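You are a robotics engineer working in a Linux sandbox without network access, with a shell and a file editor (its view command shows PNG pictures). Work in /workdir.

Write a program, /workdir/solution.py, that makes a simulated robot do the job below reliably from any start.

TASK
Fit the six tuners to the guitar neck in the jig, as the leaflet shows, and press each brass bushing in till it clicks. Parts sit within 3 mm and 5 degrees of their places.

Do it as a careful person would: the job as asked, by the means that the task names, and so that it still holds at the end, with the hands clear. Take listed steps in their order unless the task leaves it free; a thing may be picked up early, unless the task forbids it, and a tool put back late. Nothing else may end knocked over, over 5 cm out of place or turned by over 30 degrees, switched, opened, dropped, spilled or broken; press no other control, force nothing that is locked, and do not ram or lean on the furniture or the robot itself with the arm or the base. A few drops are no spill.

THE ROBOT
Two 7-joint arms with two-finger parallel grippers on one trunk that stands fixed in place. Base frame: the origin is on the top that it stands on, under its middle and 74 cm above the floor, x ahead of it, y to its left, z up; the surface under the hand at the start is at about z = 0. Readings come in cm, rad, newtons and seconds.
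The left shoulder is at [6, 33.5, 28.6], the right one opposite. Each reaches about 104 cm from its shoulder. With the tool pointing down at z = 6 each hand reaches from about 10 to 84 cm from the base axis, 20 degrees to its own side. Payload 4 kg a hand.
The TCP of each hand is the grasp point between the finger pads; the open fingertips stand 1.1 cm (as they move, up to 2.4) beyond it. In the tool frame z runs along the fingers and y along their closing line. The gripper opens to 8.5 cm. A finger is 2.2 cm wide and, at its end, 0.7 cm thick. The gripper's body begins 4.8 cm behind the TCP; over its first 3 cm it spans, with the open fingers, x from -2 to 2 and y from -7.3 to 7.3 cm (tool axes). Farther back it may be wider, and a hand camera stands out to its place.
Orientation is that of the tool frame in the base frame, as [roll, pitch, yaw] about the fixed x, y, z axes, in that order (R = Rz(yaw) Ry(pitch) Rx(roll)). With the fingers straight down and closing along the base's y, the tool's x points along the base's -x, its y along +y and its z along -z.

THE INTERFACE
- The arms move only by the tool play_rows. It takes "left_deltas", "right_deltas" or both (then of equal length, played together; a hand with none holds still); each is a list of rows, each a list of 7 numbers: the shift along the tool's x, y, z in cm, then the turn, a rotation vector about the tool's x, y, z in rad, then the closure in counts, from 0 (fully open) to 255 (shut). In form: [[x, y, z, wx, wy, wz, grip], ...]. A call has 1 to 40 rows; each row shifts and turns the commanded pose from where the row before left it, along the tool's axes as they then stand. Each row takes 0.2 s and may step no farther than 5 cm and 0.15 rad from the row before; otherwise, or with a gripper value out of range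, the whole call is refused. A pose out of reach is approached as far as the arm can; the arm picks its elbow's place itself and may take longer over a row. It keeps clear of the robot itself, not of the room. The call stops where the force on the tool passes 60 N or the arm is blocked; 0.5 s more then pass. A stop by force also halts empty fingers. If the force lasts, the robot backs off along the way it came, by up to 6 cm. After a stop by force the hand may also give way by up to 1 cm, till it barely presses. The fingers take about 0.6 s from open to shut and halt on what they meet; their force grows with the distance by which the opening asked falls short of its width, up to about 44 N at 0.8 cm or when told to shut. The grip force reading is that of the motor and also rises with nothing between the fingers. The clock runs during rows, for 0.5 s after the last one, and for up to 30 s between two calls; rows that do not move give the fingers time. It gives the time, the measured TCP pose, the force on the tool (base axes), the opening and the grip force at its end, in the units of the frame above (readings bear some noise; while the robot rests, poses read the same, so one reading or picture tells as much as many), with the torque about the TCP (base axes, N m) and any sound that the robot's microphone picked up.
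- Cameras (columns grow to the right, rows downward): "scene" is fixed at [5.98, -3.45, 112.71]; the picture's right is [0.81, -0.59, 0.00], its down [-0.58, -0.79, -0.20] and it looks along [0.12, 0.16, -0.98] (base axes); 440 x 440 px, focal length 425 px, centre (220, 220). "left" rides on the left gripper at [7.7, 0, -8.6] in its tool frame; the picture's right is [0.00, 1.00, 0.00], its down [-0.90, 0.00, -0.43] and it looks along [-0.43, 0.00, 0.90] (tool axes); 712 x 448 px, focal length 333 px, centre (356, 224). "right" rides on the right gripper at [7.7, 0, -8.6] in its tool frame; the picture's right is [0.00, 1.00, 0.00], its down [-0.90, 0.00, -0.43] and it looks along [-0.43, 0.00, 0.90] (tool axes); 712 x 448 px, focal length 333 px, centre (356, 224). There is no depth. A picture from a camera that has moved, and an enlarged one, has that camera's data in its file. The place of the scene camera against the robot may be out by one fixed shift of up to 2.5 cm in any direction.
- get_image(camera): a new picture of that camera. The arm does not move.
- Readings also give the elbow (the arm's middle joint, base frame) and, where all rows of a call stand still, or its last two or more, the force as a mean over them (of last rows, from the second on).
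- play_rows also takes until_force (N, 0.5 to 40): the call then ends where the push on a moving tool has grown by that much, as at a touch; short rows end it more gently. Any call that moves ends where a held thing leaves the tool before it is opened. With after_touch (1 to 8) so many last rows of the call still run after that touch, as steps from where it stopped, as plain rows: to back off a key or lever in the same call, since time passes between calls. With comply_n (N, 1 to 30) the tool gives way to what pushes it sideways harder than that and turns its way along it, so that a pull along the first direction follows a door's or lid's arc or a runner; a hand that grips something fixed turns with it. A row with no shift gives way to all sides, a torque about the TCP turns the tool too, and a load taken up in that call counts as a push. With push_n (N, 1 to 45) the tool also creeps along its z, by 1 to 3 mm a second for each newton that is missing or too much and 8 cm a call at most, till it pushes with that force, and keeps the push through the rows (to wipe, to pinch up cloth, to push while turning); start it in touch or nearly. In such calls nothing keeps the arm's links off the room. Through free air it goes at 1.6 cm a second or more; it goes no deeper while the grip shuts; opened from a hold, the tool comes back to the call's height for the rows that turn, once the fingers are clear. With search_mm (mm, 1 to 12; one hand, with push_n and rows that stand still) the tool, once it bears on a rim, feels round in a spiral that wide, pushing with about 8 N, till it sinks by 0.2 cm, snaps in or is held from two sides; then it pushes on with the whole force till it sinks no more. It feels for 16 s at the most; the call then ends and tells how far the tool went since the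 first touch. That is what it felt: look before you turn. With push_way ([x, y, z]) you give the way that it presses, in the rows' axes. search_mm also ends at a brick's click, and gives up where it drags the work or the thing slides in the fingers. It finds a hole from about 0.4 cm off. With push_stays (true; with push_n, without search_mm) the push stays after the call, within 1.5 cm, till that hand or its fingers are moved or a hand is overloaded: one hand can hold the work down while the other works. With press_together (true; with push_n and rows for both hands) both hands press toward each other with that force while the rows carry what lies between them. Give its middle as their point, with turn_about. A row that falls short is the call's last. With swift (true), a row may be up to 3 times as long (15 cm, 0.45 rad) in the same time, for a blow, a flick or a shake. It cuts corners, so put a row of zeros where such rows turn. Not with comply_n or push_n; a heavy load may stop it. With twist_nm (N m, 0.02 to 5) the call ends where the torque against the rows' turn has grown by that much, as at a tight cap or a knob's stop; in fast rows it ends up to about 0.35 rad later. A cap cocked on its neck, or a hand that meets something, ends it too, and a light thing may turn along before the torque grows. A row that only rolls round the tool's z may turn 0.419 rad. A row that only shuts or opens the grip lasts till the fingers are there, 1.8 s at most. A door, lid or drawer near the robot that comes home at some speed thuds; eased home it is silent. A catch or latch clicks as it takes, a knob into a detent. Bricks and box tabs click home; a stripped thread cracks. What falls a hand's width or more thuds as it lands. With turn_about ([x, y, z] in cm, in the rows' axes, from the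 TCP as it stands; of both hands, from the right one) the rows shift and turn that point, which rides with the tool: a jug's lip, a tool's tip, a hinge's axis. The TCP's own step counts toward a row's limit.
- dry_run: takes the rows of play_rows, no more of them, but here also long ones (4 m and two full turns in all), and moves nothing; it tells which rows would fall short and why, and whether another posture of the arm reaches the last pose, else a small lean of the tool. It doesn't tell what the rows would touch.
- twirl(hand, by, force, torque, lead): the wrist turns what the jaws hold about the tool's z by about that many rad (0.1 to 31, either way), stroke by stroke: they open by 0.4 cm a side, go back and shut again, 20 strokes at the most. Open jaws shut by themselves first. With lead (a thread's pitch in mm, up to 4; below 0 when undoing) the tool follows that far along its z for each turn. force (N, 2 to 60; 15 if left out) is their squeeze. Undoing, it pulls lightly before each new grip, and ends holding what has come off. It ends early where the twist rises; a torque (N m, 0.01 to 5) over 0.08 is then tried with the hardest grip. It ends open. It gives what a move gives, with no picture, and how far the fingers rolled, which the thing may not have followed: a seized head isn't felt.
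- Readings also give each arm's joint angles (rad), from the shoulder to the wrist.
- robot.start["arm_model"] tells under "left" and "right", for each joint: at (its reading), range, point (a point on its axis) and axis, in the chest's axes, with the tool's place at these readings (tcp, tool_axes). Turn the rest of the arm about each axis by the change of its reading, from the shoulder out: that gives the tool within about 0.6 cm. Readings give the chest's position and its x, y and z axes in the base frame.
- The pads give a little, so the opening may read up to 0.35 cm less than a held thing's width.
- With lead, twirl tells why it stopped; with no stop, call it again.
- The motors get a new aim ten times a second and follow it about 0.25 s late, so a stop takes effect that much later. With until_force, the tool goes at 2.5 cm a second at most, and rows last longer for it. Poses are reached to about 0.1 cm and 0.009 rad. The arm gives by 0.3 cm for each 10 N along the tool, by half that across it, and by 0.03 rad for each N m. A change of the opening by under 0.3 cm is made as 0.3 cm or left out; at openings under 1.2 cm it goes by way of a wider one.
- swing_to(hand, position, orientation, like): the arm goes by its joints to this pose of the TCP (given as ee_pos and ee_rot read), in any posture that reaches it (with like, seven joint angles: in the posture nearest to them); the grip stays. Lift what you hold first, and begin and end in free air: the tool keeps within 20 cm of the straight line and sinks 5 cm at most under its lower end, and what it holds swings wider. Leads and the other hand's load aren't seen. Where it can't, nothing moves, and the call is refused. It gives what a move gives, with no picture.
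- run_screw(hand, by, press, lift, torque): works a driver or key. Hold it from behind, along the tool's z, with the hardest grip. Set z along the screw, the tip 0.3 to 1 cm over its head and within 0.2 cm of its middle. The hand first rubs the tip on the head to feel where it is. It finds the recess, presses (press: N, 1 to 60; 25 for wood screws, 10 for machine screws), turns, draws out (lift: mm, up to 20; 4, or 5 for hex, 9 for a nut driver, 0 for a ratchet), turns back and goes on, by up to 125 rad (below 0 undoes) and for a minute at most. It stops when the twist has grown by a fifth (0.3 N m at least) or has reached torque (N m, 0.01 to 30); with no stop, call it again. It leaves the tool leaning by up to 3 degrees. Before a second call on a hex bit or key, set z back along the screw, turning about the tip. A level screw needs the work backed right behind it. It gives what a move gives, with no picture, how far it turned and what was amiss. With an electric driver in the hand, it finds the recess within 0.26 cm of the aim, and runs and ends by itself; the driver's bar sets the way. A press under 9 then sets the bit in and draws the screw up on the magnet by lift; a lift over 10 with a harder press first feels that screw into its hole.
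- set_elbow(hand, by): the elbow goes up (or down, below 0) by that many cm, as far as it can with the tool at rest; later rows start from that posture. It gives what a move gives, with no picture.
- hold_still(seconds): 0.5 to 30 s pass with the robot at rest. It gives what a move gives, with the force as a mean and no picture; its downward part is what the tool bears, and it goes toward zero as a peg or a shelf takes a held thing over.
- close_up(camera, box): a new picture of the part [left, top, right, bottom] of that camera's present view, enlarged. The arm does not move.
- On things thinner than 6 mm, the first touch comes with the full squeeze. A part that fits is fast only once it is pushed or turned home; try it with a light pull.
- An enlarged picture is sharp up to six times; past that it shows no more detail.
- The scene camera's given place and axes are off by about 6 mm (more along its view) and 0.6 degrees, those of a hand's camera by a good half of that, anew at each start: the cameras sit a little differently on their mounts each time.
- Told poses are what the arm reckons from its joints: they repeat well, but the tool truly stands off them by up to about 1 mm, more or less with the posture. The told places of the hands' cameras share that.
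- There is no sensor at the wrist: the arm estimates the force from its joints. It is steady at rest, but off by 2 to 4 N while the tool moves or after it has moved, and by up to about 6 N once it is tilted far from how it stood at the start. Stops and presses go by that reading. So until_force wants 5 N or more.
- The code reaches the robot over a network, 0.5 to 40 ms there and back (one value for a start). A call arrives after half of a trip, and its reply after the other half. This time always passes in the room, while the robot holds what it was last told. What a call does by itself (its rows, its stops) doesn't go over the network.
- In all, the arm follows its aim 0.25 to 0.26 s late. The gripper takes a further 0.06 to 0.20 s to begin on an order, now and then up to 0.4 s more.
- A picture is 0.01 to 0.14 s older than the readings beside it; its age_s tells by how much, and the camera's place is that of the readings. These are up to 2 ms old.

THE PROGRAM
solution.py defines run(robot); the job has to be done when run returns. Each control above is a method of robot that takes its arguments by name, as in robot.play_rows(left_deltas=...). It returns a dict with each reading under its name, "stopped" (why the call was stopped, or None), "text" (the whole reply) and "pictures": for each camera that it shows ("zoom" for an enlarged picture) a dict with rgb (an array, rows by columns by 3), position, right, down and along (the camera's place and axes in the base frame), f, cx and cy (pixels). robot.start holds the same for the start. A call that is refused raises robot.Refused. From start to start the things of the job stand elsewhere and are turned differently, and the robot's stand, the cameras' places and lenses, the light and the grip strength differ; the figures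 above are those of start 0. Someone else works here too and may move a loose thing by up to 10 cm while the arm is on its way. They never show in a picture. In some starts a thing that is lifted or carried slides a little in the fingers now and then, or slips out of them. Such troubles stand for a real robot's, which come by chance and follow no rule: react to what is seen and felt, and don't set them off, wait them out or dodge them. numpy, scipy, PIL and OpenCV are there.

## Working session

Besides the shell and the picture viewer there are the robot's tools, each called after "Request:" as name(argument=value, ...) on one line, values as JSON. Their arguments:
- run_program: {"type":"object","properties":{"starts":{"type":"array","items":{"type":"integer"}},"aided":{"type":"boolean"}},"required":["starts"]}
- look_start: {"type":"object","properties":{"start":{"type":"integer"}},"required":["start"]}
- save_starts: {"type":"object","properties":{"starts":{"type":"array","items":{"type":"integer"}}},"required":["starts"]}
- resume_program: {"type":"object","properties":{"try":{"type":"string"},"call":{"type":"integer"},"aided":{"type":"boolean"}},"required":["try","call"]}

Start 0 reads:
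t: 0.0
left_ee_pos: [53.75, 52.71, 25.43]
left_ee_rot: [-3.14, 0.0, -3.14]
left_contact_force: [0.0, 0.0, 0.0]
left_torque: [0.0, 0.0, 0.0]
left_opening: 8.52
left_finger_force: 0.0
left_joint angles: [0.038, 0.607, 0.773, 1.328, -0.419, 1.372, -2.417]
left_elbow: [30.39, 32.81, 62.9]
right_ee_pos: [37.11, -5.91, 33.82]
right_ee_rot: [-3.141, 0.0, 3.141]
right_contact_force: [0.0, 0.0, 0.0]
right_torque: [0.0, 0.0, 0.0]
right_opening: 8.52
right_finger_force: 0.0
right_joint angles: [0.56, 0.253, -0.202, 1.47, 0.051, 1.424, 2.379]
right_elbow: [15.1, -27.9, 69.29]
chest position: [-0.01, 0.01, 28.58]
chest axes: [[1.0, 0.0, 0.0], [0.0, 1.0, 0.0], [0.0, 0.0, 1.0]]
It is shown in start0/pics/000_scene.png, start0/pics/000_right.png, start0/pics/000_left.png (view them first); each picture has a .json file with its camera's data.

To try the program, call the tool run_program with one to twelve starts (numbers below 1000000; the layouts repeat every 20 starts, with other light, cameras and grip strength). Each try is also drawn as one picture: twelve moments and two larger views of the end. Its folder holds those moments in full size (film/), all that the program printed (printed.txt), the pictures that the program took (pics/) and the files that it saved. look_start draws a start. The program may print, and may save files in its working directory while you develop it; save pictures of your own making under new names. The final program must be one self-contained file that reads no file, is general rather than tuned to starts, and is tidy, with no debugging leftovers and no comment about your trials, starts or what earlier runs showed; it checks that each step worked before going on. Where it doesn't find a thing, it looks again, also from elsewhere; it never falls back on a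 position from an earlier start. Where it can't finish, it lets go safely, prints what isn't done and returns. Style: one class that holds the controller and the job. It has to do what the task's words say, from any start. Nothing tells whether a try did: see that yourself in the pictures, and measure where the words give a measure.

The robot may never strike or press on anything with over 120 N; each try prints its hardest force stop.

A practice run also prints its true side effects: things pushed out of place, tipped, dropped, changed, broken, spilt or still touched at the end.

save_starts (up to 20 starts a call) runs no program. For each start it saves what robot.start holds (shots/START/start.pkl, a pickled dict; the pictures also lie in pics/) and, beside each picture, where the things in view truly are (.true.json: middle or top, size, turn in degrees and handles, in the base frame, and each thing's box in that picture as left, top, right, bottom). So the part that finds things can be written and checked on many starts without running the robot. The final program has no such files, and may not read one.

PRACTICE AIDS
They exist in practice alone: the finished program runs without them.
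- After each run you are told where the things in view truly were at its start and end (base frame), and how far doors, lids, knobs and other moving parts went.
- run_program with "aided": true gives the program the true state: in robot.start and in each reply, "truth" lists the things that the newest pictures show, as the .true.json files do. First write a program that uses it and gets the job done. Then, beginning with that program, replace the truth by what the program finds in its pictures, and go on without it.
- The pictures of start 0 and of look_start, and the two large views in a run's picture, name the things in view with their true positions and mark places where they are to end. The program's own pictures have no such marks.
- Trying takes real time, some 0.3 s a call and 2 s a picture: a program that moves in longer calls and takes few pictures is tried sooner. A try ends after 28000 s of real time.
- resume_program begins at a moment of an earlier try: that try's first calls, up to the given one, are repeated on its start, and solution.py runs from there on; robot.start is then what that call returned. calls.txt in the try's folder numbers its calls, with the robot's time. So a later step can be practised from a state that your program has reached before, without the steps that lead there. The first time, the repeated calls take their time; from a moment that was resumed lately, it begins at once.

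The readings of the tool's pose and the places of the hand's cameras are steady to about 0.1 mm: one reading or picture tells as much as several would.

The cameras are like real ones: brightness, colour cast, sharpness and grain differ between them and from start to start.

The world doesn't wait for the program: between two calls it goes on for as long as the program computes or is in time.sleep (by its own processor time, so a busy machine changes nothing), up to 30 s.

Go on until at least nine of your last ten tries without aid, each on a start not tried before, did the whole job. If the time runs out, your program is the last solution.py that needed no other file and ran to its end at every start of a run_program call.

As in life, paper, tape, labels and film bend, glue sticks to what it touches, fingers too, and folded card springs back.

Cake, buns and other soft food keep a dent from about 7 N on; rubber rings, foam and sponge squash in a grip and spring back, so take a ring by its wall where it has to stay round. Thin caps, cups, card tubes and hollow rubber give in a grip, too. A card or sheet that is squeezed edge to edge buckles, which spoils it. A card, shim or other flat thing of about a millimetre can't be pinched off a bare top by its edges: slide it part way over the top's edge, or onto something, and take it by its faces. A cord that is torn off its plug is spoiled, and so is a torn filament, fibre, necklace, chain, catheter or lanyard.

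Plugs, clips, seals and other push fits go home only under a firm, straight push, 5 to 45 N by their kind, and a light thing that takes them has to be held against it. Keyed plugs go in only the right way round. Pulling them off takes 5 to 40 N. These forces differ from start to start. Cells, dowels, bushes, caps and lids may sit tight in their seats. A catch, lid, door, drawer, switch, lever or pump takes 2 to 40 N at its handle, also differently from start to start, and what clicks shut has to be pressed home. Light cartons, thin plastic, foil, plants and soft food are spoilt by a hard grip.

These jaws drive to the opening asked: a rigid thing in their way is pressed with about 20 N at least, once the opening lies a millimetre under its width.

```bash
cd /workdir; ls -laR . | head -50; cat start0/pics/*.json; nproc; free -g; python3 -c "import numpy, scipy, cv2, PIL; print(numpy.__version__, scipy.__version__, cv2.__version__, PIL.__version__)"
```

```text
.:
total 16
drwxr-xr-x  4 agent agent 4096 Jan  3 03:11 .
drwxr-xr-x 22 root  root  4096 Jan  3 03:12 ..
drwxr-xr-x  2 agent agent 4096 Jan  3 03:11 pics
drwxr-xr-x  3 agent agent 4096 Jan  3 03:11 start0

./pics:
total 8
drwxr-xr-x 2 agent agent 4096 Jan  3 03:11 .
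drwxr-xr-x 4 agent agent 4096 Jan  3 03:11 ..

./start0:
total 12
drwxr-xr-x 3 agent agent 4096 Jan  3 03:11 .
drwxr-xr-x 4 agent agent 4096 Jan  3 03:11 ..
drwxr-xr-x 2 agent agent 4096 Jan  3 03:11 pics

./start0/pics:
total 1128
drwxr-xr-x 2 agent agent   4096 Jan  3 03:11 .
drwxr-xr-x 3 agent agent   4096 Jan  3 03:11 ..
-rw-r--r-- 1 agent agent    191 Jan  1  1970 000_left.json
-rw-r--r-- 1 agent agent 404031 Jan  1  1970 000_left.png
-rw-r--r-- 1 agent agent    194 Jan  1  1970 000_right.json
-rw-r--r-- 1 agent agent 406454 Jan  1  1970 000_right.png
-rw-r--r-- 1 agent agent    191 Jan  1  1970 000_scene.json
-rw-r--r-- 1 agent agent 317014 Jan  1  1970 000_scene.png
{"position": [46.05, 52.67, 34.03], "right": [-0.001, 1.0, -0.0018], "down": [0.903, 0.0016, 0.4296], "along": [0.4296, -0.0012, -0.903], "f": 333.2, "cx": 356.0, "cy": 224.0, "age_s": 0.034}{"position": [29.38, -5.96, 42.52], "right": [0.0003, 1.0, -0.0005], "down": [0.9032, -0.0001, 0.4294], "along": [0.4294, -0.0005, -0.9032], "f": 333.2, "cx": 356.0, "cy": 224.0, "age_s": 0.027}{"position": [5.98, -3.45, 112.71], "right": [0.807, -0.5906, 0.0], "down": [-0.5788, -0.791, -0.1983], "along": [0.1171, 0.16, -0.9801], "f": 424.6, "cx": 220.0, "cy": 220.0, "age_s": 0.053}2
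               total        used        free      shared  buff/cache   available
Mem:               3           0           3           0           0           3
Swap:              0           0           0
2.3.5 1.16.1 4.12.0 12.3.0
```

View /workdir/start0/pics/000_scene.png

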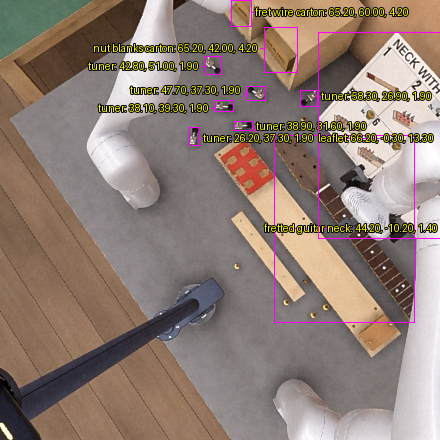

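View /workdir/start0/pics/000_right.png

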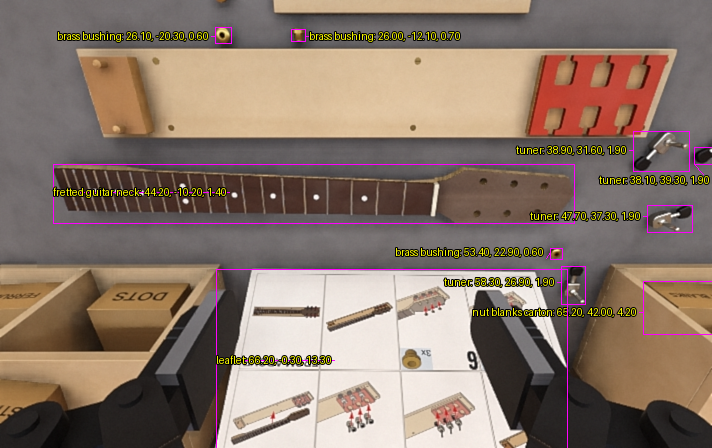

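View /workdir/start0/pics/000_left.png

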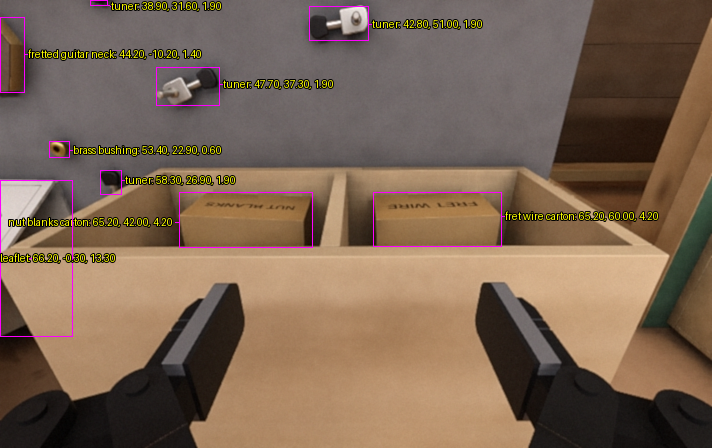

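Request:
save_starts(starts=[0,1,2,3,4,5,6,7,8,9,10,11,12,13,14,15,16,17,18,19])

```text
shots/0: start.pkl, pics/000_scene.true.json, pics/000_right.true.json, pics/000_left.true.json
shots/1: start.pkl, pics/000_scene.true.json, pics/000_right.true.json, pics/000_left.true.json
shots/2: start.pkl, pics/000_scene.true.json, pics/000_right.true.json, pics/000_left.true.json
shots/3: start.pkl, pics/000_scene.true.json, pics/000_right.true.json, pics/000_left.true.json
shots/4: start.pkl, pics/000_scene.true.json, pics/000_right.true.json, pics/000_left.true.json
shots/5: start.pkl, pics/000_scene.true.json, pics/000_right.true.json, pics/000_left.true.json
shots/6: start.pkl, pics/000_scene.true.json, pics/000_right.true.json, pics/000_left.true.json
shots/7: start.pkl, pics/000_scene.true.json, pics/000_right.true.json, pics/000_left.true.json
shots/8: start.pkl, pics/000_scene.true.json, pics/000_right.true.json, pics/000_left.true.json
shots/9: start.pkl, pics/000_scene.true.json, pics/000_right.true.json, pics/000_left.true.json
shots/10: start.pkl, pics/000_scene.true.json, pics/000_right.true.json, pics/000_left.true.json
shots/11: start.pkl, pics/000_scene.true.json, pics/000_right.true.json, pics/000_left.true.json
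shots/12: start.pkl, pics/000_scene.true.json, pics/000_right.true.json, pics/000_left.true.json
shots/13: start.pkl, pics/000_scene.true.json, pics/000_right.true.json, pics/000_left.true.json
shots/14: start.pkl, pics/000_scene.true.json, pics/000_right.true.json, pics/000_left.true.json
shots/15: start.pkl, pics/000_scene.true.json, pics/000_right.true.json, pics/000_left.true.json
shots/16: start.pkl, pics/000_scene.true.json, pics/000_right.true.json, pics/000_left.true.json
shots/17: start.pkl, pics/000_scene.true.json, pics/000_right.true.json, pics/000_left.true.json
shots/18: start.pkl, pics/000_scene.true.json, pics/000_right.true.json, pics/000_left.true.json
shots/19: start.pkl, pics/000_scene.true.json, pics/000_right.true.json, pics/000_left.true.json
```

Request:
look_start(start=1)

```text
t: 0.0
left_ee_pos: [45.42, 7.21, 36.27]
left_ee_rot: [-3.14, 0.0, -3.142]
left_contact_force: [0.0, 0.0, 0.0]
left_torque: [0.0, 0.0, 0.0]
left_opening: 8.51
left_finger_force: 0.0
left_joint angles: [0.524, 0.384, -0.084, 1.201, 0.03, 1.559, 2.539]
left_elbow: [19.9, 25.61, 67.6]
right_ee_pos: [45.49, -29.77, 27.97]
right_ee_rot: [3.141, 0.0, 3.14]
right_contact_force: [0.0, 0.0, 0.0]
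right_torque: [0.0, 0.0, 0.0]
right_opening: 8.51
right_finger_force: 0.0
right_joint angles: [-0.785, 0.721, -1.553, 1.646, 0.723, 1.503, 2.32]
right_elbow: [24.41, -53.1, 60.62]
chest position: [0.0, -0.0, 28.57]
chest axes: [[1.0, -0.0002, 0.0], [0.0002, 1.0, 0.0], [0.0, 0.0, 1.0]]
pictures: runs/002_start1/pics/000_scene.png, runs/002_start1/pics/000_right.png, runs/002_start1/pics/000_left.png
```

```bash
cd /workdir; ls -R shots/0 runs; cat shots/0/pics/000_scene.true.json; echo; cat shots/0/pics/000_right.true.json; python3 -c "
import pickle
d=pickle.load(open('shots/0/start.pkl','rb'))
for k,v in d.items():
    if k=='pictures':
        for c,p in v.items(): print(c,{a:(b if a!='rgb' else b.shape) for a,b in p.items()})
    else: print(k,':',v)
"
```

```text
runs:
002_start1

runs/002_start1:
pics

runs/002_start1/pics:
000_left.json
000_left.png
000_right.json
000_right.png
000_scene.json
000_scene.png

shots/0:
pics
start.pkl

shots/0/pics:
000_left.json
000_left.png
000_left.true.json
000_right.json
000_right.png
000_right.true.json
000_scene.json
000_scene.png
000_scene.true.json
{"time_s": 0.0, "things": [{"name": "fretted guitar neck", "centre": [44.2, -10.2, 1.4], "size": [65.6, 7.4, 2.8], "yaw": -92.0, "tilt": 0, "foot_top_z": [0.0, 2.9], "box": [274, 135, 414, 322]}, {"name": "tuner", "centre": [47.7, 37.3, 1.9], "size": [1.9, 5.1, 3.8], "yaw": -159.0, "tilt": 0, "foot_top_z": [0.0, 3.8], "box": [247, 86, 265, 100]}, {"name": "tuner", "centre": [26.2, 37.3, 1.9], "size": [1.9, 5.1, 3.8], "yaw": 131.0, "tilt": 0, "foot_top_z": [0.0, 3.8], "box": [189, 127, 199, 145]}, {"name": "tuner", "centre": [38.1, 39.3, 1.9], "size": [1.9, 5.1, 3.8], "yaw": 45.0, "tilt": 0, "foot_top_z": [0.0, 3.8], "box": [215, 100, 233, 111]}, {"name": "tuner", "centre": [58.3,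 26.9, 1.9], "size": [1.9, 5.1, 3.8], "yaw": -90.0, "tilt": 0, "foot_top_z": [0.0, 3.8], "box": [300, 90, 317, 106]}, {"name": "tuner", "centre": [38.9, 31.6, 1.9], "size": [1.9, 5.1, 3.8], "yaw": 60.0, "tilt": 0, "foot_top_z": [0.0, 3.8], "box": [234, 121, 252, 130]}, {"name": "tuner", "centre": [42.8, 51.0, 1.9], "size": [1.9, 5.1, 3.8], "yaw": 9.0, "tilt": 0, "foot_top_z": [0.0, 3.8], "box": [205, 56, 221, 74]}, {"name": "brass bushing", "centre": [53.4, 22.9, 0.6], "size": [1.5, 1.5, 1.1], "yaw": 84.0, "tilt": 0, "foot_top_z": [0.0, 1.1]}, {"name": "brass bushing", "centre": [26.1, -20.3, 0.6], "size": [1.5, 1.5, 1.1], "yaw": 69.0, "tilt": 0, "foot_top_z": [0.0, 1.1]}, {"name": "brass bushing", "centre": [26.0, -12.1, 0.7], "size": [1.5, 1.5, 1.1], "yaw": 88.0, "tilt": 90, "foot_top_z": [-0.3, 1.7]}, {"name": "fret wire carton", "centre": [65.2, 60.0, 4.2], "size": [11.0, 14.0, 6.0], "yaw": -88.0, "tilt": 0, "foot_top_z": [1.2, 7.2], "box": [231, 0, 251, 26]}, {"name": "nut blanks carton", "centre": [65.2, 42.0, 4.2], "size": [11.0, 14.0, 6.0], "yaw": -93.0, "tilt": 0, "foot_top_z": [1.2, 7.2], "box": [264, 27, 297, 72]}, {"name": "leaflet", "centre": [66.2, -0.3, 13.3], "size": [42.0, 19.3, 26.5], "yaw": -91.0, "tilt": 0, "foot_top_z": [0.0, 26.5], "box": [318, 32, 440, 238]}]}
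{"time_s": 0.0, "things": [{"name": "fretted guitar neck", "centre": [44.2, -10.2, 1.4], "size": [65.6, 7.4, 2.8], "yaw": -92.0, "tilt": 0, "foot_top_z": [0.0, 2.9], "box": [53, 164, 574, 223]}, {"name": "tuner", "centre": [47.7, 37.3, 1.9], "size": [1.9, 5.1, 3.8], "yaw": -159.0, "tilt": 0, "foot_top_z": [0.0, 3.8], "box": [647, 205, 692, 232]}, {"name": "tuner", "centre": [26.2, 37.3, 1.9], "size": [1.9, 5.1, 3.8], "yaw": 131.0, "tilt": 0, "foot_top_z": [0.0, 3.8]}, {"name": "tuner", "centre": [38.1, 39.3, 1.9], "size": [1.9, 5.1, 3.8], "yaw": 45.0, "tilt": 0, "foot_top_z": [0.0, 3.8], "box": [694, 147, 712, 164]}, {"name": "tuner", "centre": [58.3, 26.9, 1.9], "size": [1.9, 5.1, 3.8], "yaw": -90.0, "tilt": 0, "foot_top_z": [0.0, 3.8], "box": [561, 266, 585, 304]}, {"name": "tuner", "centre": [38.9, 31.6, 1.9], "size": [1.9, 5.1, 3.8], "yaw": 60.0, "tilt": 0, "foot_top_z": [0.0, 3.8], "box": [633, 131, 689, 171]}, {"name": "tuner", "centre": [42.8, 51.0, 1.9], "size": [1.9, 5.1, 3.8], "yaw": 9.0, "tilt": 0, "foot_top_z": [0.0, 3.8]}, {"name": "brass bushing", "centre": [53.4, 22.9, 0.6], "size": [1.5, 1.5, 1.1], "yaw": 84.0, "tilt": 0, "foot_top_z": [0.0, 1.1], "box": [550, 248, 562, 259]}, {"name": "brass bushing", "centre": [26.1, -20.3, 0.6], "size": [1.5, 1.5, 1.1], "yaw": 69.0, "tilt": 0, "foot_top_z": [0.0, 1.1], "box": [215, 27, 231, 43]}, {"name": "brass bushing", "centre": [26.0, -12.1, 0.7], "size": [1.5, 1.5, 1.1], "yaw": 88.0, "tilt": 90, "foot_top_z": [-0.3, 1.7], "box": [291, 29, 305, 41]}, {"name": "fret wire carton", "centre": [65.2, 60.0, 4.2], "size": [11.0, 14.0, 6.0], "yaw": -88.0, "tilt": 0, "foot_top_z": [1.2, 7.2]}, {"name": "nut blanks carton", "centre": [65.2, 42.0, 4.2], "size": [11.0, 14.0, 6.0], "yaw": -93.0, "tilt": 0, "foot_top_z": [1.2, 7.2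], "box": [643, 281, 712, 334]}, {"name": "leaflet", "centre": [66.2, -0.3, 13.3], "size": [42.0, 19.3, 26.5], "yaw": -91.0, "tilt": 0, "foot_top_z": [0.0, 26.5], "box": [216, 269, 567, 448]}]}stopped : None
text : t: 0.0
left_ee_pos: [53.75, 52.71, 25.43]
left_ee_rot: [-3.14, 0.0, -3.14]
left_contact_force: [0.0, 0.0, 0.0]
left_torque: [0.0, 0.0, 0.0]
left_opening: 8.52
left_finger_force: 0.0
left_joint angles: [0.038, 0.607, 0.773, 1.328, -0.419, 1.372, -2.417]
left_elbow: [30.39, 32.81, 62.9]
right_ee_pos: [37.11, -5.91, 33.82]
right_ee_rot: [-3.141, 0.0, 3.141]
right_contact_force: [0.0, 0.0, 0.0]
right_torque: [0.0, 0.0, 0.0]
right_opening: 8.52
right_finger_force: 0.0
right_joint angles: [0.56, 0.253, -0.202, 1.47, 0.051, 1.424, 2.379]
right_elbow: [15.1, -27.9, 69.29]
chest position: [-0.01, 0.01, 28.58]
chest axes: [[1.0, 0.0, 0.0], [0.0, 1.0, 0.0], [0.0, 0.0, 1.0]]
t : 0.0
left_ee_pos : [53.75, 52.71, 25.43]
left_ee_rot : [-3.14, 0.0, -3.14]
left_contact_force : [0.0, 0.0, 0.0]
left_torque : [0.0, 0.0, 0.0]
left_opening : 8.52
left_finger_force : 0.0
left_joint angles : [0.038, 0.607, 0.773, 1.328, -0.419, 1.372, -2.417]
left_elbow : [30.39, 32.81, 62.9]
right_ee_pos : [37.11, -5.91, 33.82]
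right_ee_rot : [-3.141, 0.0, 3.141]
right_contact_force : [0.0, 0.0, 0.0]
right_torque : [0.0, 0.0, 0.0]
right_opening : 8.52
right_finger_force : 0.0
right_joint angles : [0.56, 0.253, -0.202, 1.47, 0.051, 1.424, 2.379]
right_elbow : [15.1, -27.9, 69.29]
chest position : [-0.01, 0.01, 28.58]
chest axes : [[1.0, 0.0, 0.0], [0.0, 1.0, 0.0], [0.0, 0.0, 1.0]]
scene {'position': array([  5.98,  -3.45, 112.71]), 'right': array([ 0.807 , -0.5906,  0.    ]), 'down': array([-0.5788, -0.791 , -0.1983]), 'along': array([ 0.1171,  0.16  , -0.9801]), 'f': 424.6, 'cx': 220.0, 'cy': 220.0, 'age_s': 0.053, 'rgb': (440, 440, 3)}
right {'position': array([29.38, -5.96, 42.52]), 'right': array([ 3.e-04,  1.e+00, -5.e-04]), 'down': array([ 9.032e-01, -1.000e-04,  4.294e-01]), 'along': array([ 4.294e-01, -5.000e-04, -9.032e-01]), 'f': 333.2, 'cx': 356.0, 'cy': 224.0, 'age_s': 0.027, 'rgb': (448, 712, 3)}
left {'position': array([46.05, 52.67, 34.03]), 'right': array([-0.001 ,  1.    , -0.0018]), 'down': array([0.903 , 0.0016, 0.4296]), 'along': array([ 0.4296, -0.0012, -0.903 ]), 'f': 333.2, 'cx': 356.0, 'cy': 224.0, 'age_s': 0.034, 'rgb': (448, 712, 3)}
arm_model : {'left': {'at': [0.03752, 0.6065, 0.77283, 1.32854, -0.41905, 1.37183, -2.41693], 'range': [[-3.05433, 3.05433], [-2.19911, 2.19911], [-3.05433, 3.05433], [0.03491, 2.53073], [-3.05433, 3.05433], [-2.04204, 2.04204], [-3.05433, 3.05433]], 'point': [[6.0, 33.0, -12.83], [6.02, 33.54, 0.0], [18.03, 33.72, 17.29], [30.36, 32.8, 34.32], [45.98, 45.9, 29.92], [53.75, 52.78, 27.81], [53.76, 52.74, 11.07]], 'axis': [[0.0, 0.0, -1.0], [0.0375, 0.9993, 0.0], [0.5696, -0.0214, 0.8216], [-0.5464, 0.7369, 0.398], [0.7327, 0.6508, -0.199], [-0.6642, 0.7476, -0.0009], [-0.0005, -0.0017, -1.0]], 'slides': [False, False, False, False, False, False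, False], 'tcp': [53.75, 52.71, -3.14], 'tool_axes': [[-1.0, -0.0018, 0.0005], [-0.0018, 1.0, -0.0017], [-0.0005, -0.0017, -1.0]]}, 'right': {'at': [0.56043, 0.25395, -0.20211, 1.46904, 0.05079, 1.42419, 2.37819], 'range': [[-3.05433, 3.05433], [-2.19911, 2.19911], [-3.05433, 3.05433], [0.03491, 2.53073], [-3.05433, 3.05433], [-2.04204, 2.04204], [-3.05433, 3.05433]], 'point': [[6.0, -33.0, -12.83], [6.29, -33.46, 0.0], [11.1, -31.19, 20.37], [15.14, -27.91, 40.76], [29.59, -13.19, 37.74], [37.15, -5.93, 36.19], [37.13, -5.92, 19.45]], 'axis': [[0.0, 0.0, 1.0], [-0.5316, 0.847, 0.0], [-0.2127, -0.1335, -0.9679], [-0.6854, 0.7264, 0.0504], [-0.7144, -0.6843, 0.1464], [-0.6917, 0.7222, 0.0001], [0.0004, 0.0002, 1.0]], 'slides': [False, False, False, False, False, False, False], 'tcp': [37.12, -5.92, 5.24], 'tool_axes': [[-1.0, -0.0004, 0.0004], [-0.0004, 1.0, -0.0002], [-0.0004, -0.0002, -1.0]]}}
```

```bash
cd /workdir; python3 -c "
from PIL import Image
for part in range(2):
  W=Image.new('RGB',(440*4,440*3))
  for i in range(10):
    W.paste(Image.open(f'shots/{i+10*part}/pics/000_scene.png'),(440*(i%4),440*(i//4)))
  W.save(f'pics/scenes{part}.png')
"
```

```text
(no output)
```

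View /workdir/pics/scenes0.png

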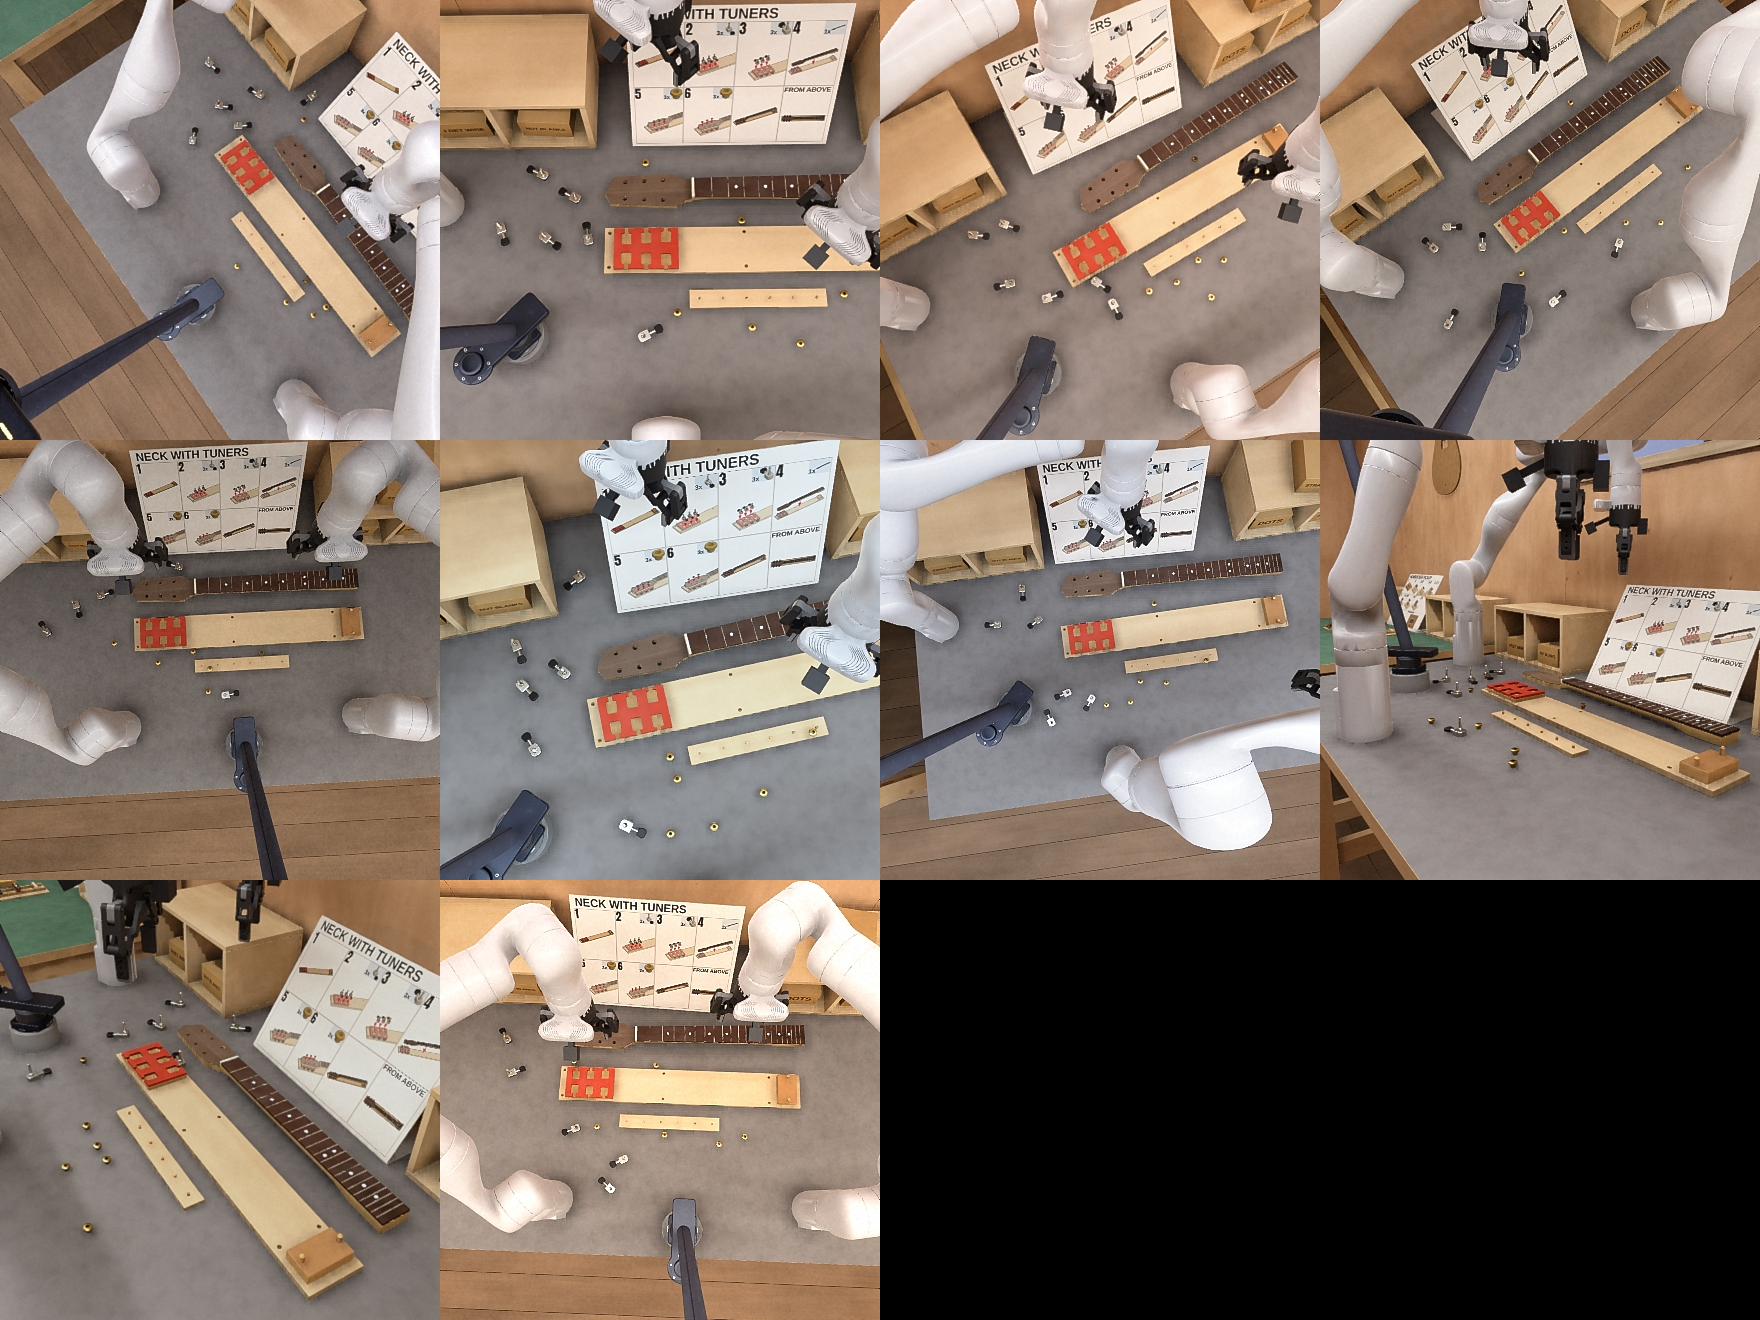

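View /workdir/pics/scenes1.png

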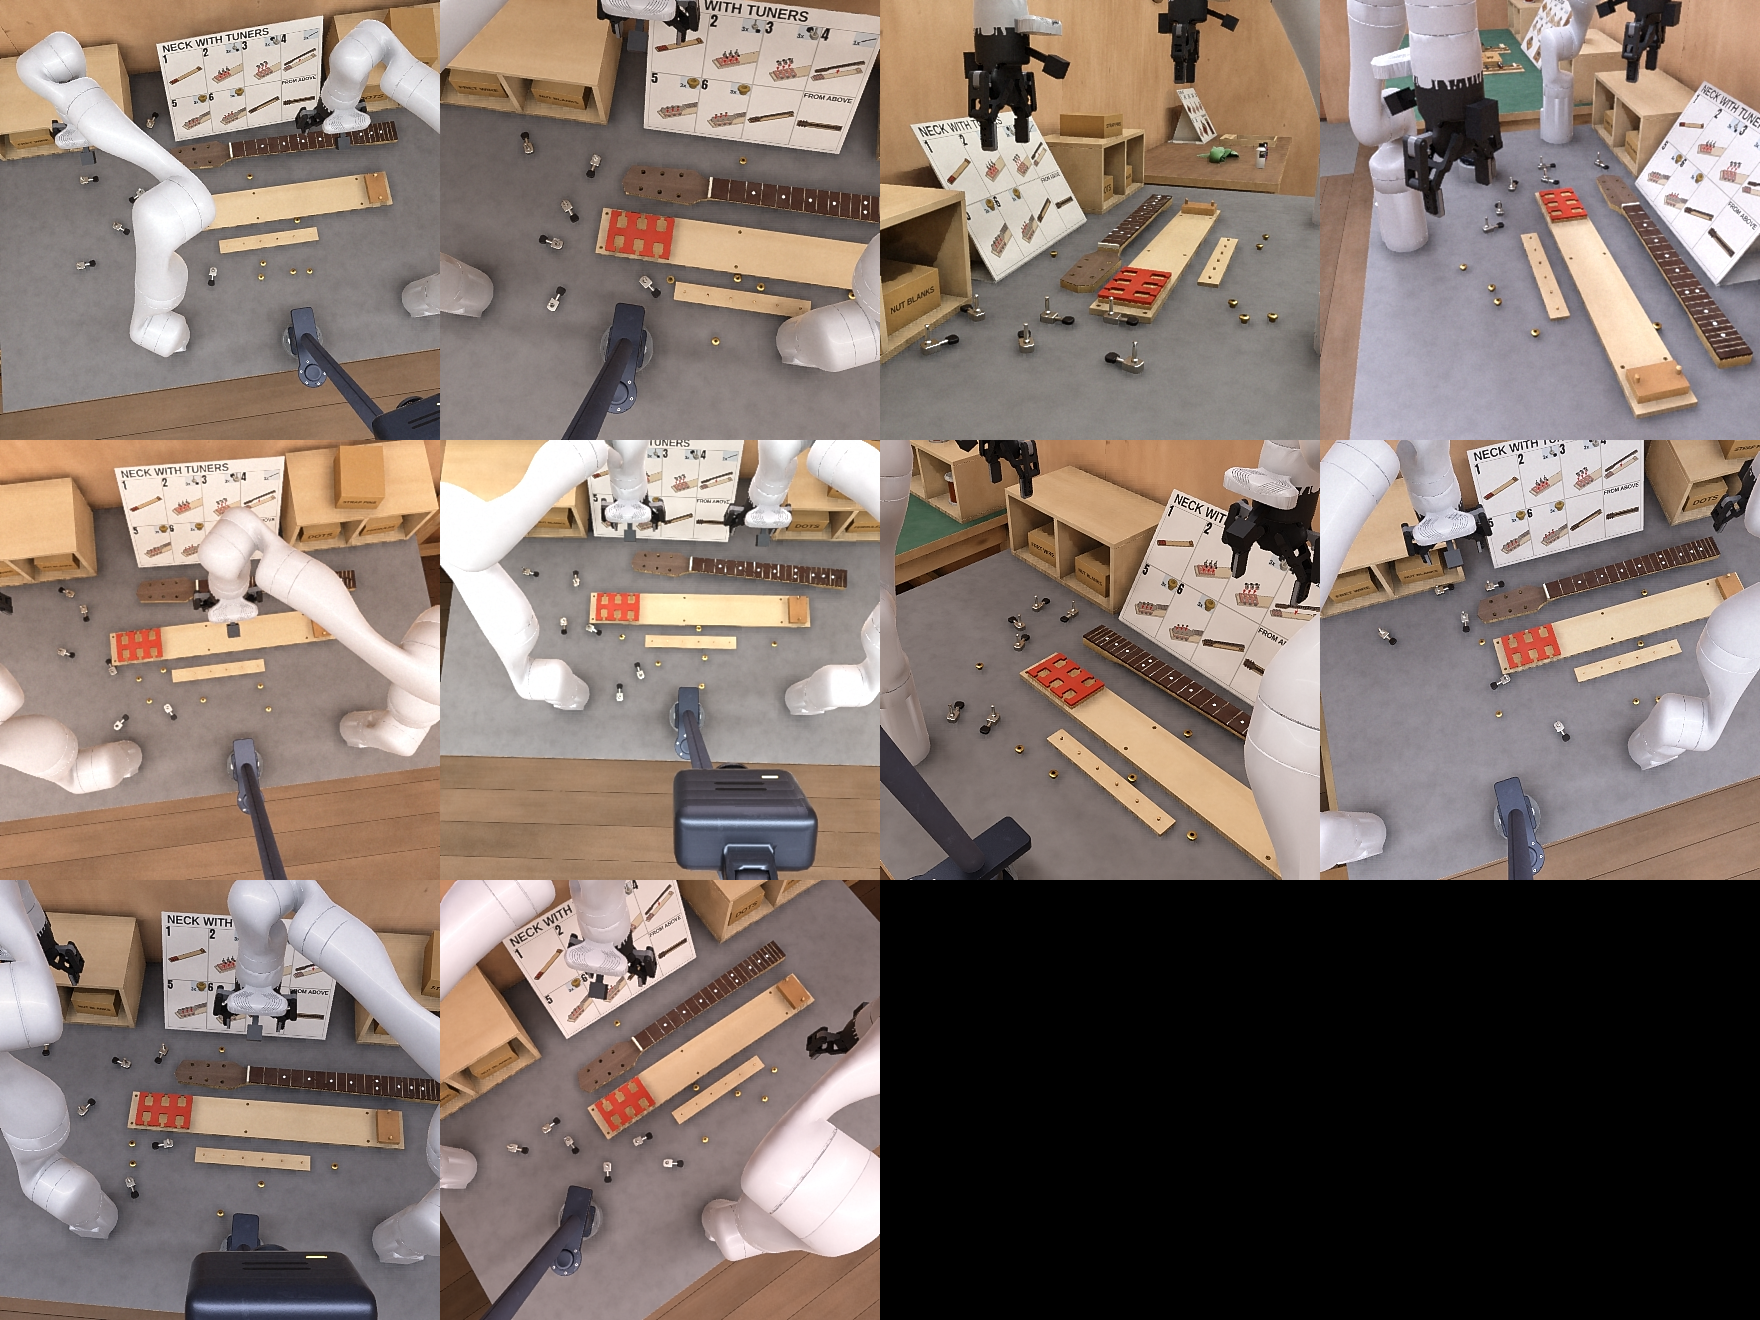

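```bash
cd /workdir; cat > tab.py <<'E'
import json,pickle,glob
for s in range(20):
    d=pickle.load(open(f'shots/{s}/start.pkl','rb'))
    print('==',s,'L',d['left_ee_pos'],'R',d['right_ee_pos'],'chest',d['chest position'],'scene',d['pictures']['scene']['position'],d['pictures']['scene']['f'],d['pictures']['left']['f'],d['pictures']['right']['f'],d['arm_model']['left']['point'][0])
    seen={}
    for c in ['scene','left','right']:
        for t in json.load(open(f'shots/{s}/pics/000_{c}.true.json'))['things']:
            seen[(t['name'],tuple(t['centre']))]=t
    for n in ['fretted guitar neck','tuner','brass bushing','leaflet']:
        print('  ',n[:8],'; '.join('%.0f,%.0f,%.1f y%d t%d'%(*t['centre'],t['yaw'],t['tilt']) for k,t in seen.items() if k[0]==n))
    print('  other',{k[0] for k in seen}-{'fretted guitar neck','tuner','brass bushing','leaflet'})
E
python3 tab.py
```

```text
== 0 L [53.75, 52.71, 25.43] R [37.11, -5.91, 33.82] chest [-0.01, 0.01, 28.58] scene [  5.98  -3.45 112.71] 424.6 333.2 333.2 [6.0, 33.0, -12.83]
   fretted  44,-10,1.4 y-92 t0
   tuner 48,37,1.9 y-159 t0; 26,37,1.9 y131 t0; 38,39,1.9 y45 t0; 58,27,1.9 y-90 t0; 39,32,1.9 y60 t0; 43,51,1.9 y9 t0
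   brass bu 53,23,0.6 y84 t0; 26,-20,0.6 y69 t0; 26,-12,0.7 y88 t90
   leaflet 66,-0,13.3 y-91 t0
  other {'fret wire carton', 'nut blanks carton'}
== 1 L [45.42, 7.21, 36.27] R [45.49, -29.77, 27.97] chest [0.0, -0.0, 28.57] scene [ 11.17 -29.04 107.38] 541.4 333.2 333.2 [6.0, 33.0, -12.83]
   fretted  55,-13,1.4 y-45 t0
   tuner 11,19,1.9 y-26 t0; 18,-17,1.9 y71 t0; 23,6,1.9 y145 t0; 17,11,1.9 y9 t0; 26,15,1.9 y-164 t0; 25,24,1.9 y-162 t0
   brass bu 43,9,0.6 y-118 t0; 47,-14,0.6 y108 t0; 24,-18,0.6 y64 t0; 32,-30,0.6 y-78 t0; 37,-39,0.6 y171 t0; 50,-39,0.6 y38 t0
   leaflet 66,6,13.3 y-45 t0
  other {'nut blanks carton'}
== 2 L [45.9, 2.79, 36.25] R [42.31, -34.12, 32.22] chest [0.0, 0.01, 28.59] scene [  8.11 -13.55 108.45] 460.2 333.2 333.2 [6.0, 33.0, -12.83]
   fretted  64,-20,1.4 y-42 t0
   tuner 30,17,1.9 y-4 t0; 16,13,1.9 y-151 t0; 22,-8,1.9 y-19 t0; 17,2,1.9 y32 t0; 18,-13,1.9 y-49 t0; 26,23,1.9 y9 t0
   brass bu 35,-35,0.6 y-133 t0; 26,-34,0.6 y-33 t0; 58,-23,0.6 y-24 t180; 23,-19,0.6 y-148 t0; 27,-25,0.6 y72 t0; 33,-29,0.6 y-180 t0
   leaflet 65,5,13.3 y-49 t0
  other set()
== 3 L [45.74, 4.18, 36.23] R [53.05, -43.63, 25.8] chest [0.0, -0.0, 28.59] scene [ -4.86  -7.18 107.25] 419.9 333.2 333.2 [6.0, 33.0, -12.83]
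   fretted  53,-10,1.4 y-45 t0
   tuner 21,19,1.9 y8 t0; 20,-24,1.9 y-105 t0; 16,24,1.9 y147 t0; -2,15,1.9 y69 t0; 18,10,1.9 y97 t0; 6,-10,1.9 y47 t0
   brass bu 61,-8,0.6 y-169 t0; 45,-41,0.6 y85 t0
   leaflet 62,9,13.3 y-43 t0
  other set()
== 4 L [40.46, 21.91, 33.87] R [42.64, -17.16, 29.05] chest [0.01, -0.01, 28.55] scene [  9.54   7.14 111.42] 384.1 333.2 333.2 [6.0, 33.0, -12.83]
   fretted  45,-3,1.4 y-90 t0
   tuner 36,55,1.9 y123 t0; 41,46,1.9 y-75 t0; 14,3,1.9 y6 t0; 52,17,1.9 y160 t0; 45,38,1.9 y19 t0; 58,28,1.9 y-67 t0
   brass bu 27,13,0.6 y91 t0; 30,35,0.6 y-30 t0
   leaflet 66,3,13.3 y-90 t0
  other {'strap pins carton', 'nut blanks carton', 'dots carton'}
== 5 L [53.71, 8.31, 29.82] R [47.51, -26.41, 30.49] chest [-0.0, 0.01, 28.59] scene [ 14.22 -19.21 104.75] 537.5 333.2 333.2 [6.0, 33.0, -12.83]
   fretted  56,-16,1.4 y-44 t0
   tuner 27,22,1.9 y-33 t0; 14,9,1.9 y158 t0; 46,21,1.9 y-109 t0; 11,-16,1.9 y8 t0; 29,13,1.9 y173 t0; 22,16,1.9 y-10 t0
   brass bu 14,-22,0.6 y38 t0; 30,-33,0.6 y44 t0; 26,-15,0.6 y19 t0; 20,-28,0.6 y115 t0; 44,-35,1.4 y-140 t0; 23,-18,0.6 y135 t0
   leaflet 66,0,13.3 y-48 t0
  other {'nut blanks carton'}
== 6 L [45.99, -0.89, 36.25] R [40.62, -52.31, 36.3] chest [0.01, 0.01, 28.59] scene [ 16.   -21.78 111.23] 380.7 333.2 333.2 [6.0, 33.0, -12.83]
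   fretted  58,-12,1.4 y-47 t0
   tuner 15,21,1.9 y-141 t0; 4,-9,1.9 y154 t0; 14,-16,1.9 y-82 t0; 23,12,1.9 y-105 t0; 28,20,1.9 y-48 t0; 11,-8,1.9 y-121 t0
   brass bu 49,-13,0.6 y-125 t0; 28,-24,0.6 y-19 t0; 44,-35,1.4 y23 t0; 32,-30,0.6 y-124 t0
   leaflet 62,9,13.3 y-48 t0
  other set()
== 7 L [54.02, 5.73, 30.77] R [45.32, -43.33, 33.82] chest [0.0, 0.0, 28.58] scene [  50.57 -111.06   33.15] 463.1 333.2 333.2 [6.0, 33.0, -12.83]
   fretted  51,-4,1.4 y-46 t0
   tuner 22,-30,1.9 y-118 t0; 19,20,1.9 y-104 t0; 18,13,1.9 y34 t0; 6,7,1.9 y-48 t0; 15,8,1.9 y32 t0; 14,-5,1.9 y-127 t0
   brass bu 16,-26,0.6 y-129 t0; 36,-38,0.6 y-111 t0; 37,-43,0.6 y-86 t0; 26,-27,0.6 y-176 t0; 46,-10,0.6 y26 t0
   leaflet 67,3,13.3 y-45 t0
  other {'nut blanks carton'}
== 8 L [45.04, 9.62, 27.0] R [37.15, -27.06, 35.77] chest [0.02, 0.0, 28.57] scene [ 63.19 -92.77  68.2 ] 561.6 333.2 333.2 [6.0, 33.0, -12.83]
   fretted  54,-10,1.4 y-45 t0
   tuner 7,-12,1.9 y142 t0; 17,6,1.9 y-70 t0; 43,16,1.9 y92 t0; 25,23,1.9 y-91 t0; 24,12,1.9 y-115 t0; 33,0,1.9 y-147 t0
   brass bu 30,-32,0.6 y101 t0; 27,-29,0.6 y177 t0; 14,-5,0.6 y-178 t0; 23,-24,0.6 y9 t0; 33,-45,0.6 y-101 t0; 24,-35,0.6 y-19 t0
   leaflet 68,2,13.3 y-46 t0
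  other {'nut blanks carton'}
== 9 L [40.06, 22.59, 30.55] R [44.9, -10.29, 30.82] chest [-0.0, -0.01, 28.57] scene [  7.31   4.32 112.03] 413.3 333.2 333.2 [6.0, 33.0, -12.83]
   fretted  52,-0,1.4 y-88 t0
   tuner 40,47,1.9 y24 t0; 10,20,1.9 y140 t0; 16,17,1.9 y-152 t0; 24,30,1.9 y-158 t0; 51,52,1.9 y125 t0; 54,36,1.9 y95 t0
   brass bu 44,31,0.6 y-64 t0; 43,8,0.6 y-27 t0
   leaflet 70,9,13.3 y-92 t0
  other {'dots carton', 'strap pins carton'}
== 10 L [47.3, 41.15, 36.03] R [45.04, -9.25, 31.74] chest [-0.01, 0.01, 28.59] scene [ -0.51  22.16 143.97] 530.0 333.2 333.2 [6.0, 33.0, -12.83]
   fretted  54,-4,1.4 y-91 t0
   tuner 36,44,1.9 y-39 t0; 45,38,1.9 y-148 t0; 20,21,1.9 y-107 t0; 28,54,1.9 y4 t0; 67,32,1.9 y56 t0; 51,51,1.9 y0 t0
   brass bu 32,-5,0.6 y-105 t0; 46,6,0.6 y-24 t0
   leaflet 70,5,13.3 y-87 t0
  other {'strap pins carton', 'nut blanks carton', 'dots carton'}
== 11 L [45.94, 1.77, 36.26] R [43.29, -45.35, 33.89] chest [0.01, -0.01, 28.58] scene [ -1.14  -8.94 110.77] 542.3 333.2 333.2 [6.0, 33.0, -12.83]
   fretted  34,-26,1.4 y-90 t0
   tuner 7,16,1.9 y72 t0; 12,-2,1.9 y-39 t0; 36,13,1.9 y-101 t0; 39,28,1.9 y117 t0; 18,19,1.9 y169 t0; 25,16,1.9 y-49 t0
   brass bu 42,-18,0.6 y-34 t0; 16,-42,0.6 y-97 t0; 14,-6,0.6 y-157 t180; 16,-20,0.6 y10 t0; 15,-24,0.6 y29 t0; 4,-17,0.6 y-51 t0
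   leaflet 56,-17,13.3 y-90 t0
  other {'dots carton', 'strap pins carton'}
== 12 L [54.11, 35.49, 25.77] R [37.33, -4.95, 34.05] chest [-0.0, -0.01, 28.6] scene [ 14.33 103.93  36.34] 536.7 333.2 333.2 [6.0, 33.0, -12.83]
   fretted  48,-5,1.4 y-88 t0
   tuner 37,36,1.9 y-90 t0; 45,38,1.9 y-90 t0; 58,41,1.9 y63 t0; 46,46,1.9 y34 t0; 32,46,1.9 y76 t0; 57,51,1.9 y-28 t0
   brass bu 58,13,0.6 y43 t0; 20,29,0.6 y-119 t0; 21,-6,0.6 y15 t0; 16,27,0.6 y125 t0; 22,24,0.6 y117 t0; 20,-14,0.6 y-10 t0
   leaflet 71,8,13.3 y-90 t0
  other {'fret wire carton', 'nut blanks carton'}
== 13 L [45.7, -5.2, 36.29] R [41.85, -53.53, 32.55] chest [0.01, 0.0, 28.58] scene [ 77.84 -93.7   63.12] 497.0 333.2 333.2 [6.0, 33.0, -12.83]
   fretted  53,-8,1.4 y-46 t0
   tuner 16,-12,1.9 y-137 t0; 12,-1,1.9 y-160 t0; 20,-20,1.9 y150 t0; 19,6,1.9 y92 t0; 14,13,1.9 y135 t0; 27,22,1.9 y67 t0
   brass bu 62,-30,0.6 y-180 t0; 45,-43,0.6 y-12 t0; 35,-40,0.6 y-105 t0; 23,-35,0.6 y-62 t0; 32,-37,0.6 y-29 t0
   leaflet 60,8,13.3 y-46 t0
  other set()
== 14 L [42.45, 53.37, 30.62] R [37.62, 0.6, 29.98] chest [0.01, -0.0, 28.56] scene [ 13.23   6.09 115.87] 395.2 333.2 333.2 [6.0, 33.0, -12.83]
   fretted  52,-7,1.4 y-94 t0
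   tuner 32,35,1.9 y111 t0; 38,48,1.9 y-26 t0; 17,19,1.9 y-64 t0; 49,41,1.9 y-82 t0; 56,47,1.9 y148 t0; 16,33,1.9 y40 t0
   brass bu 28,27,0.6 y165 t0; 29,20,0.6 y19 t0
   leaflet 70,3,13.3 y-93 t0
  other {'fret wire carton', 'nut blanks carton'}
== 15 L [43.71, 14.21, 28.61] R [43.77, -14.05, 27.24] chest [0.01, 0.02, 28.58] scene [ -4.56   4.86 116.49] 398.3 333.2 333.2 [6.0, 33.0, -12.83]
   fretted  45,-15,1.4 y-95 t0
   tuner 43,49,1.9 y-13 t0; 13,14,1.9 y111 t0; 7,20,1.9 y93 t0; 25,28,1.9 y-27 t0; 26,37,1.9 y-85 t0; 42,35,1.9 y96 t0
   brass bu 
   leaflet 65,8,13.3 y-92 t0
  other {'strap pins carton', 'nut blanks carton', 'dots carton'}
== 16 L [42.68, 45.81, 33.54] R [45.31, -7.51, 35.79] chest [0.0, -0.01, 28.59] scene [-18.5  -43.15  80.58] 603.7 333.2 333.2 [6.0, 33.0, -12.83]
   fretted  52,1,1.4 y91 t0
   tuner 39,43,1.9 y117 t0; 18,34,1.9 y126 t0; 20,28,1.9 y-66 t0; 43,49,1.9 y175 t0; 51,51,1.9 y102 t0; 53,43,1.9 y-81 t0
   brass bu 28,42,0.6 y114 t0; 20,19,0.6 y0 t0; 21,10,0.6 y125 t0; 30,1,0.6 y-126 t0; 44,1,0.6 y123 t0; 29,-13,0.6 y84 t0
   leaflet 69,14,13.3 y-92 t0
  other {'nut blanks carton', 'strap pins carton'}
== 17 L [45.92, -2.68, 36.27] R [41.72, -60.81, 27.44] chest [0.02, -0.02, 28.57] scene [ -4.05  -4.72 109.91] 465.3 333.2 333.2 [6.0, 33.0, -12.83]
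   fretted  50,-36,1.4 y-90 t0
   tuner 31,-4,1.9 y-168 t0; 49,-0,1.9 y-98 t0; 15,-15,1.9 y-74 t0; 57,-10,1.9 y1 t0; 60,3,1.9 y7 t0; 50,20,1.9 y-55 t0
   brass bu 44,-46,0.6 y-145 t0; 42,-3,0.6 y78 t0; 17,-34,0.6 y-72 t0; 30,-40,0.6 y-43 t0
   leaflet 71,-32,13.3 y-90 t0
  other {'strap pins carton', 'nut blanks carton', 'dots carton'}
== 18 L [44.62, 41.07, 35.36] R [37.53, 1.57, 35.15] chest [-0.0, 0.02, 28.58] scene [-13.65   1.93 116.46] 504.6 333.2 333.2 [6.0, 33.0, -12.83]
   fretted  43,-13,1.4 y-91 t0
   tuner 32,40,1.9 y57 t0; 24,20,1.9 y-167 t0; 48,54,1.9 y-78 t0; 13,26,1.9 y-62 t0; 48,24,1.9 y-111 t0; 45,34,1.9 y162 t0
   brass bu 19,27,0.6 y63 t0; 24,28,0.6 y-80 t0; 9,6,0.6 y34 t0; 16,-3,0.6 y36 t0; 22,-20,0.6 y-176 t0; 51,9,0.6 y40 t0
   leaflet 66,3,13.3 y-90 t0
  other {'fret wire carton', 'nut blanks carton'}
== 19 L [45.91, -2.73, 36.26] R [39.73, -45.72, 31.26] chest [-0.0, 0.02, 28.58] scene [ 10.27 -16.25 106.93] 420.5 333.2 333.2 [6.0, 33.0, -12.83]
   fretted  56,-15,1.4 y-44 t0
   tuner 21,13,1.9 y49 t0; 17,-19,1.9 y7 t0; 17,6,1.9 y-43 t0; 22,-11,1.9 y35 t0; 13,19,1.9 y-2 t0; 12,-4,1.9 y-75 t0
   brass bu 50,2,0.6 y-16 t0; 45,-41,0.6 y-171 t0; 37,-22,0.6 y-94 t0; 37,-39,0.6 y104 t0; 37,-32,0.6 y-148 t0
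   leaflet 66,6,13.3 y-45 t0
  other set()
```

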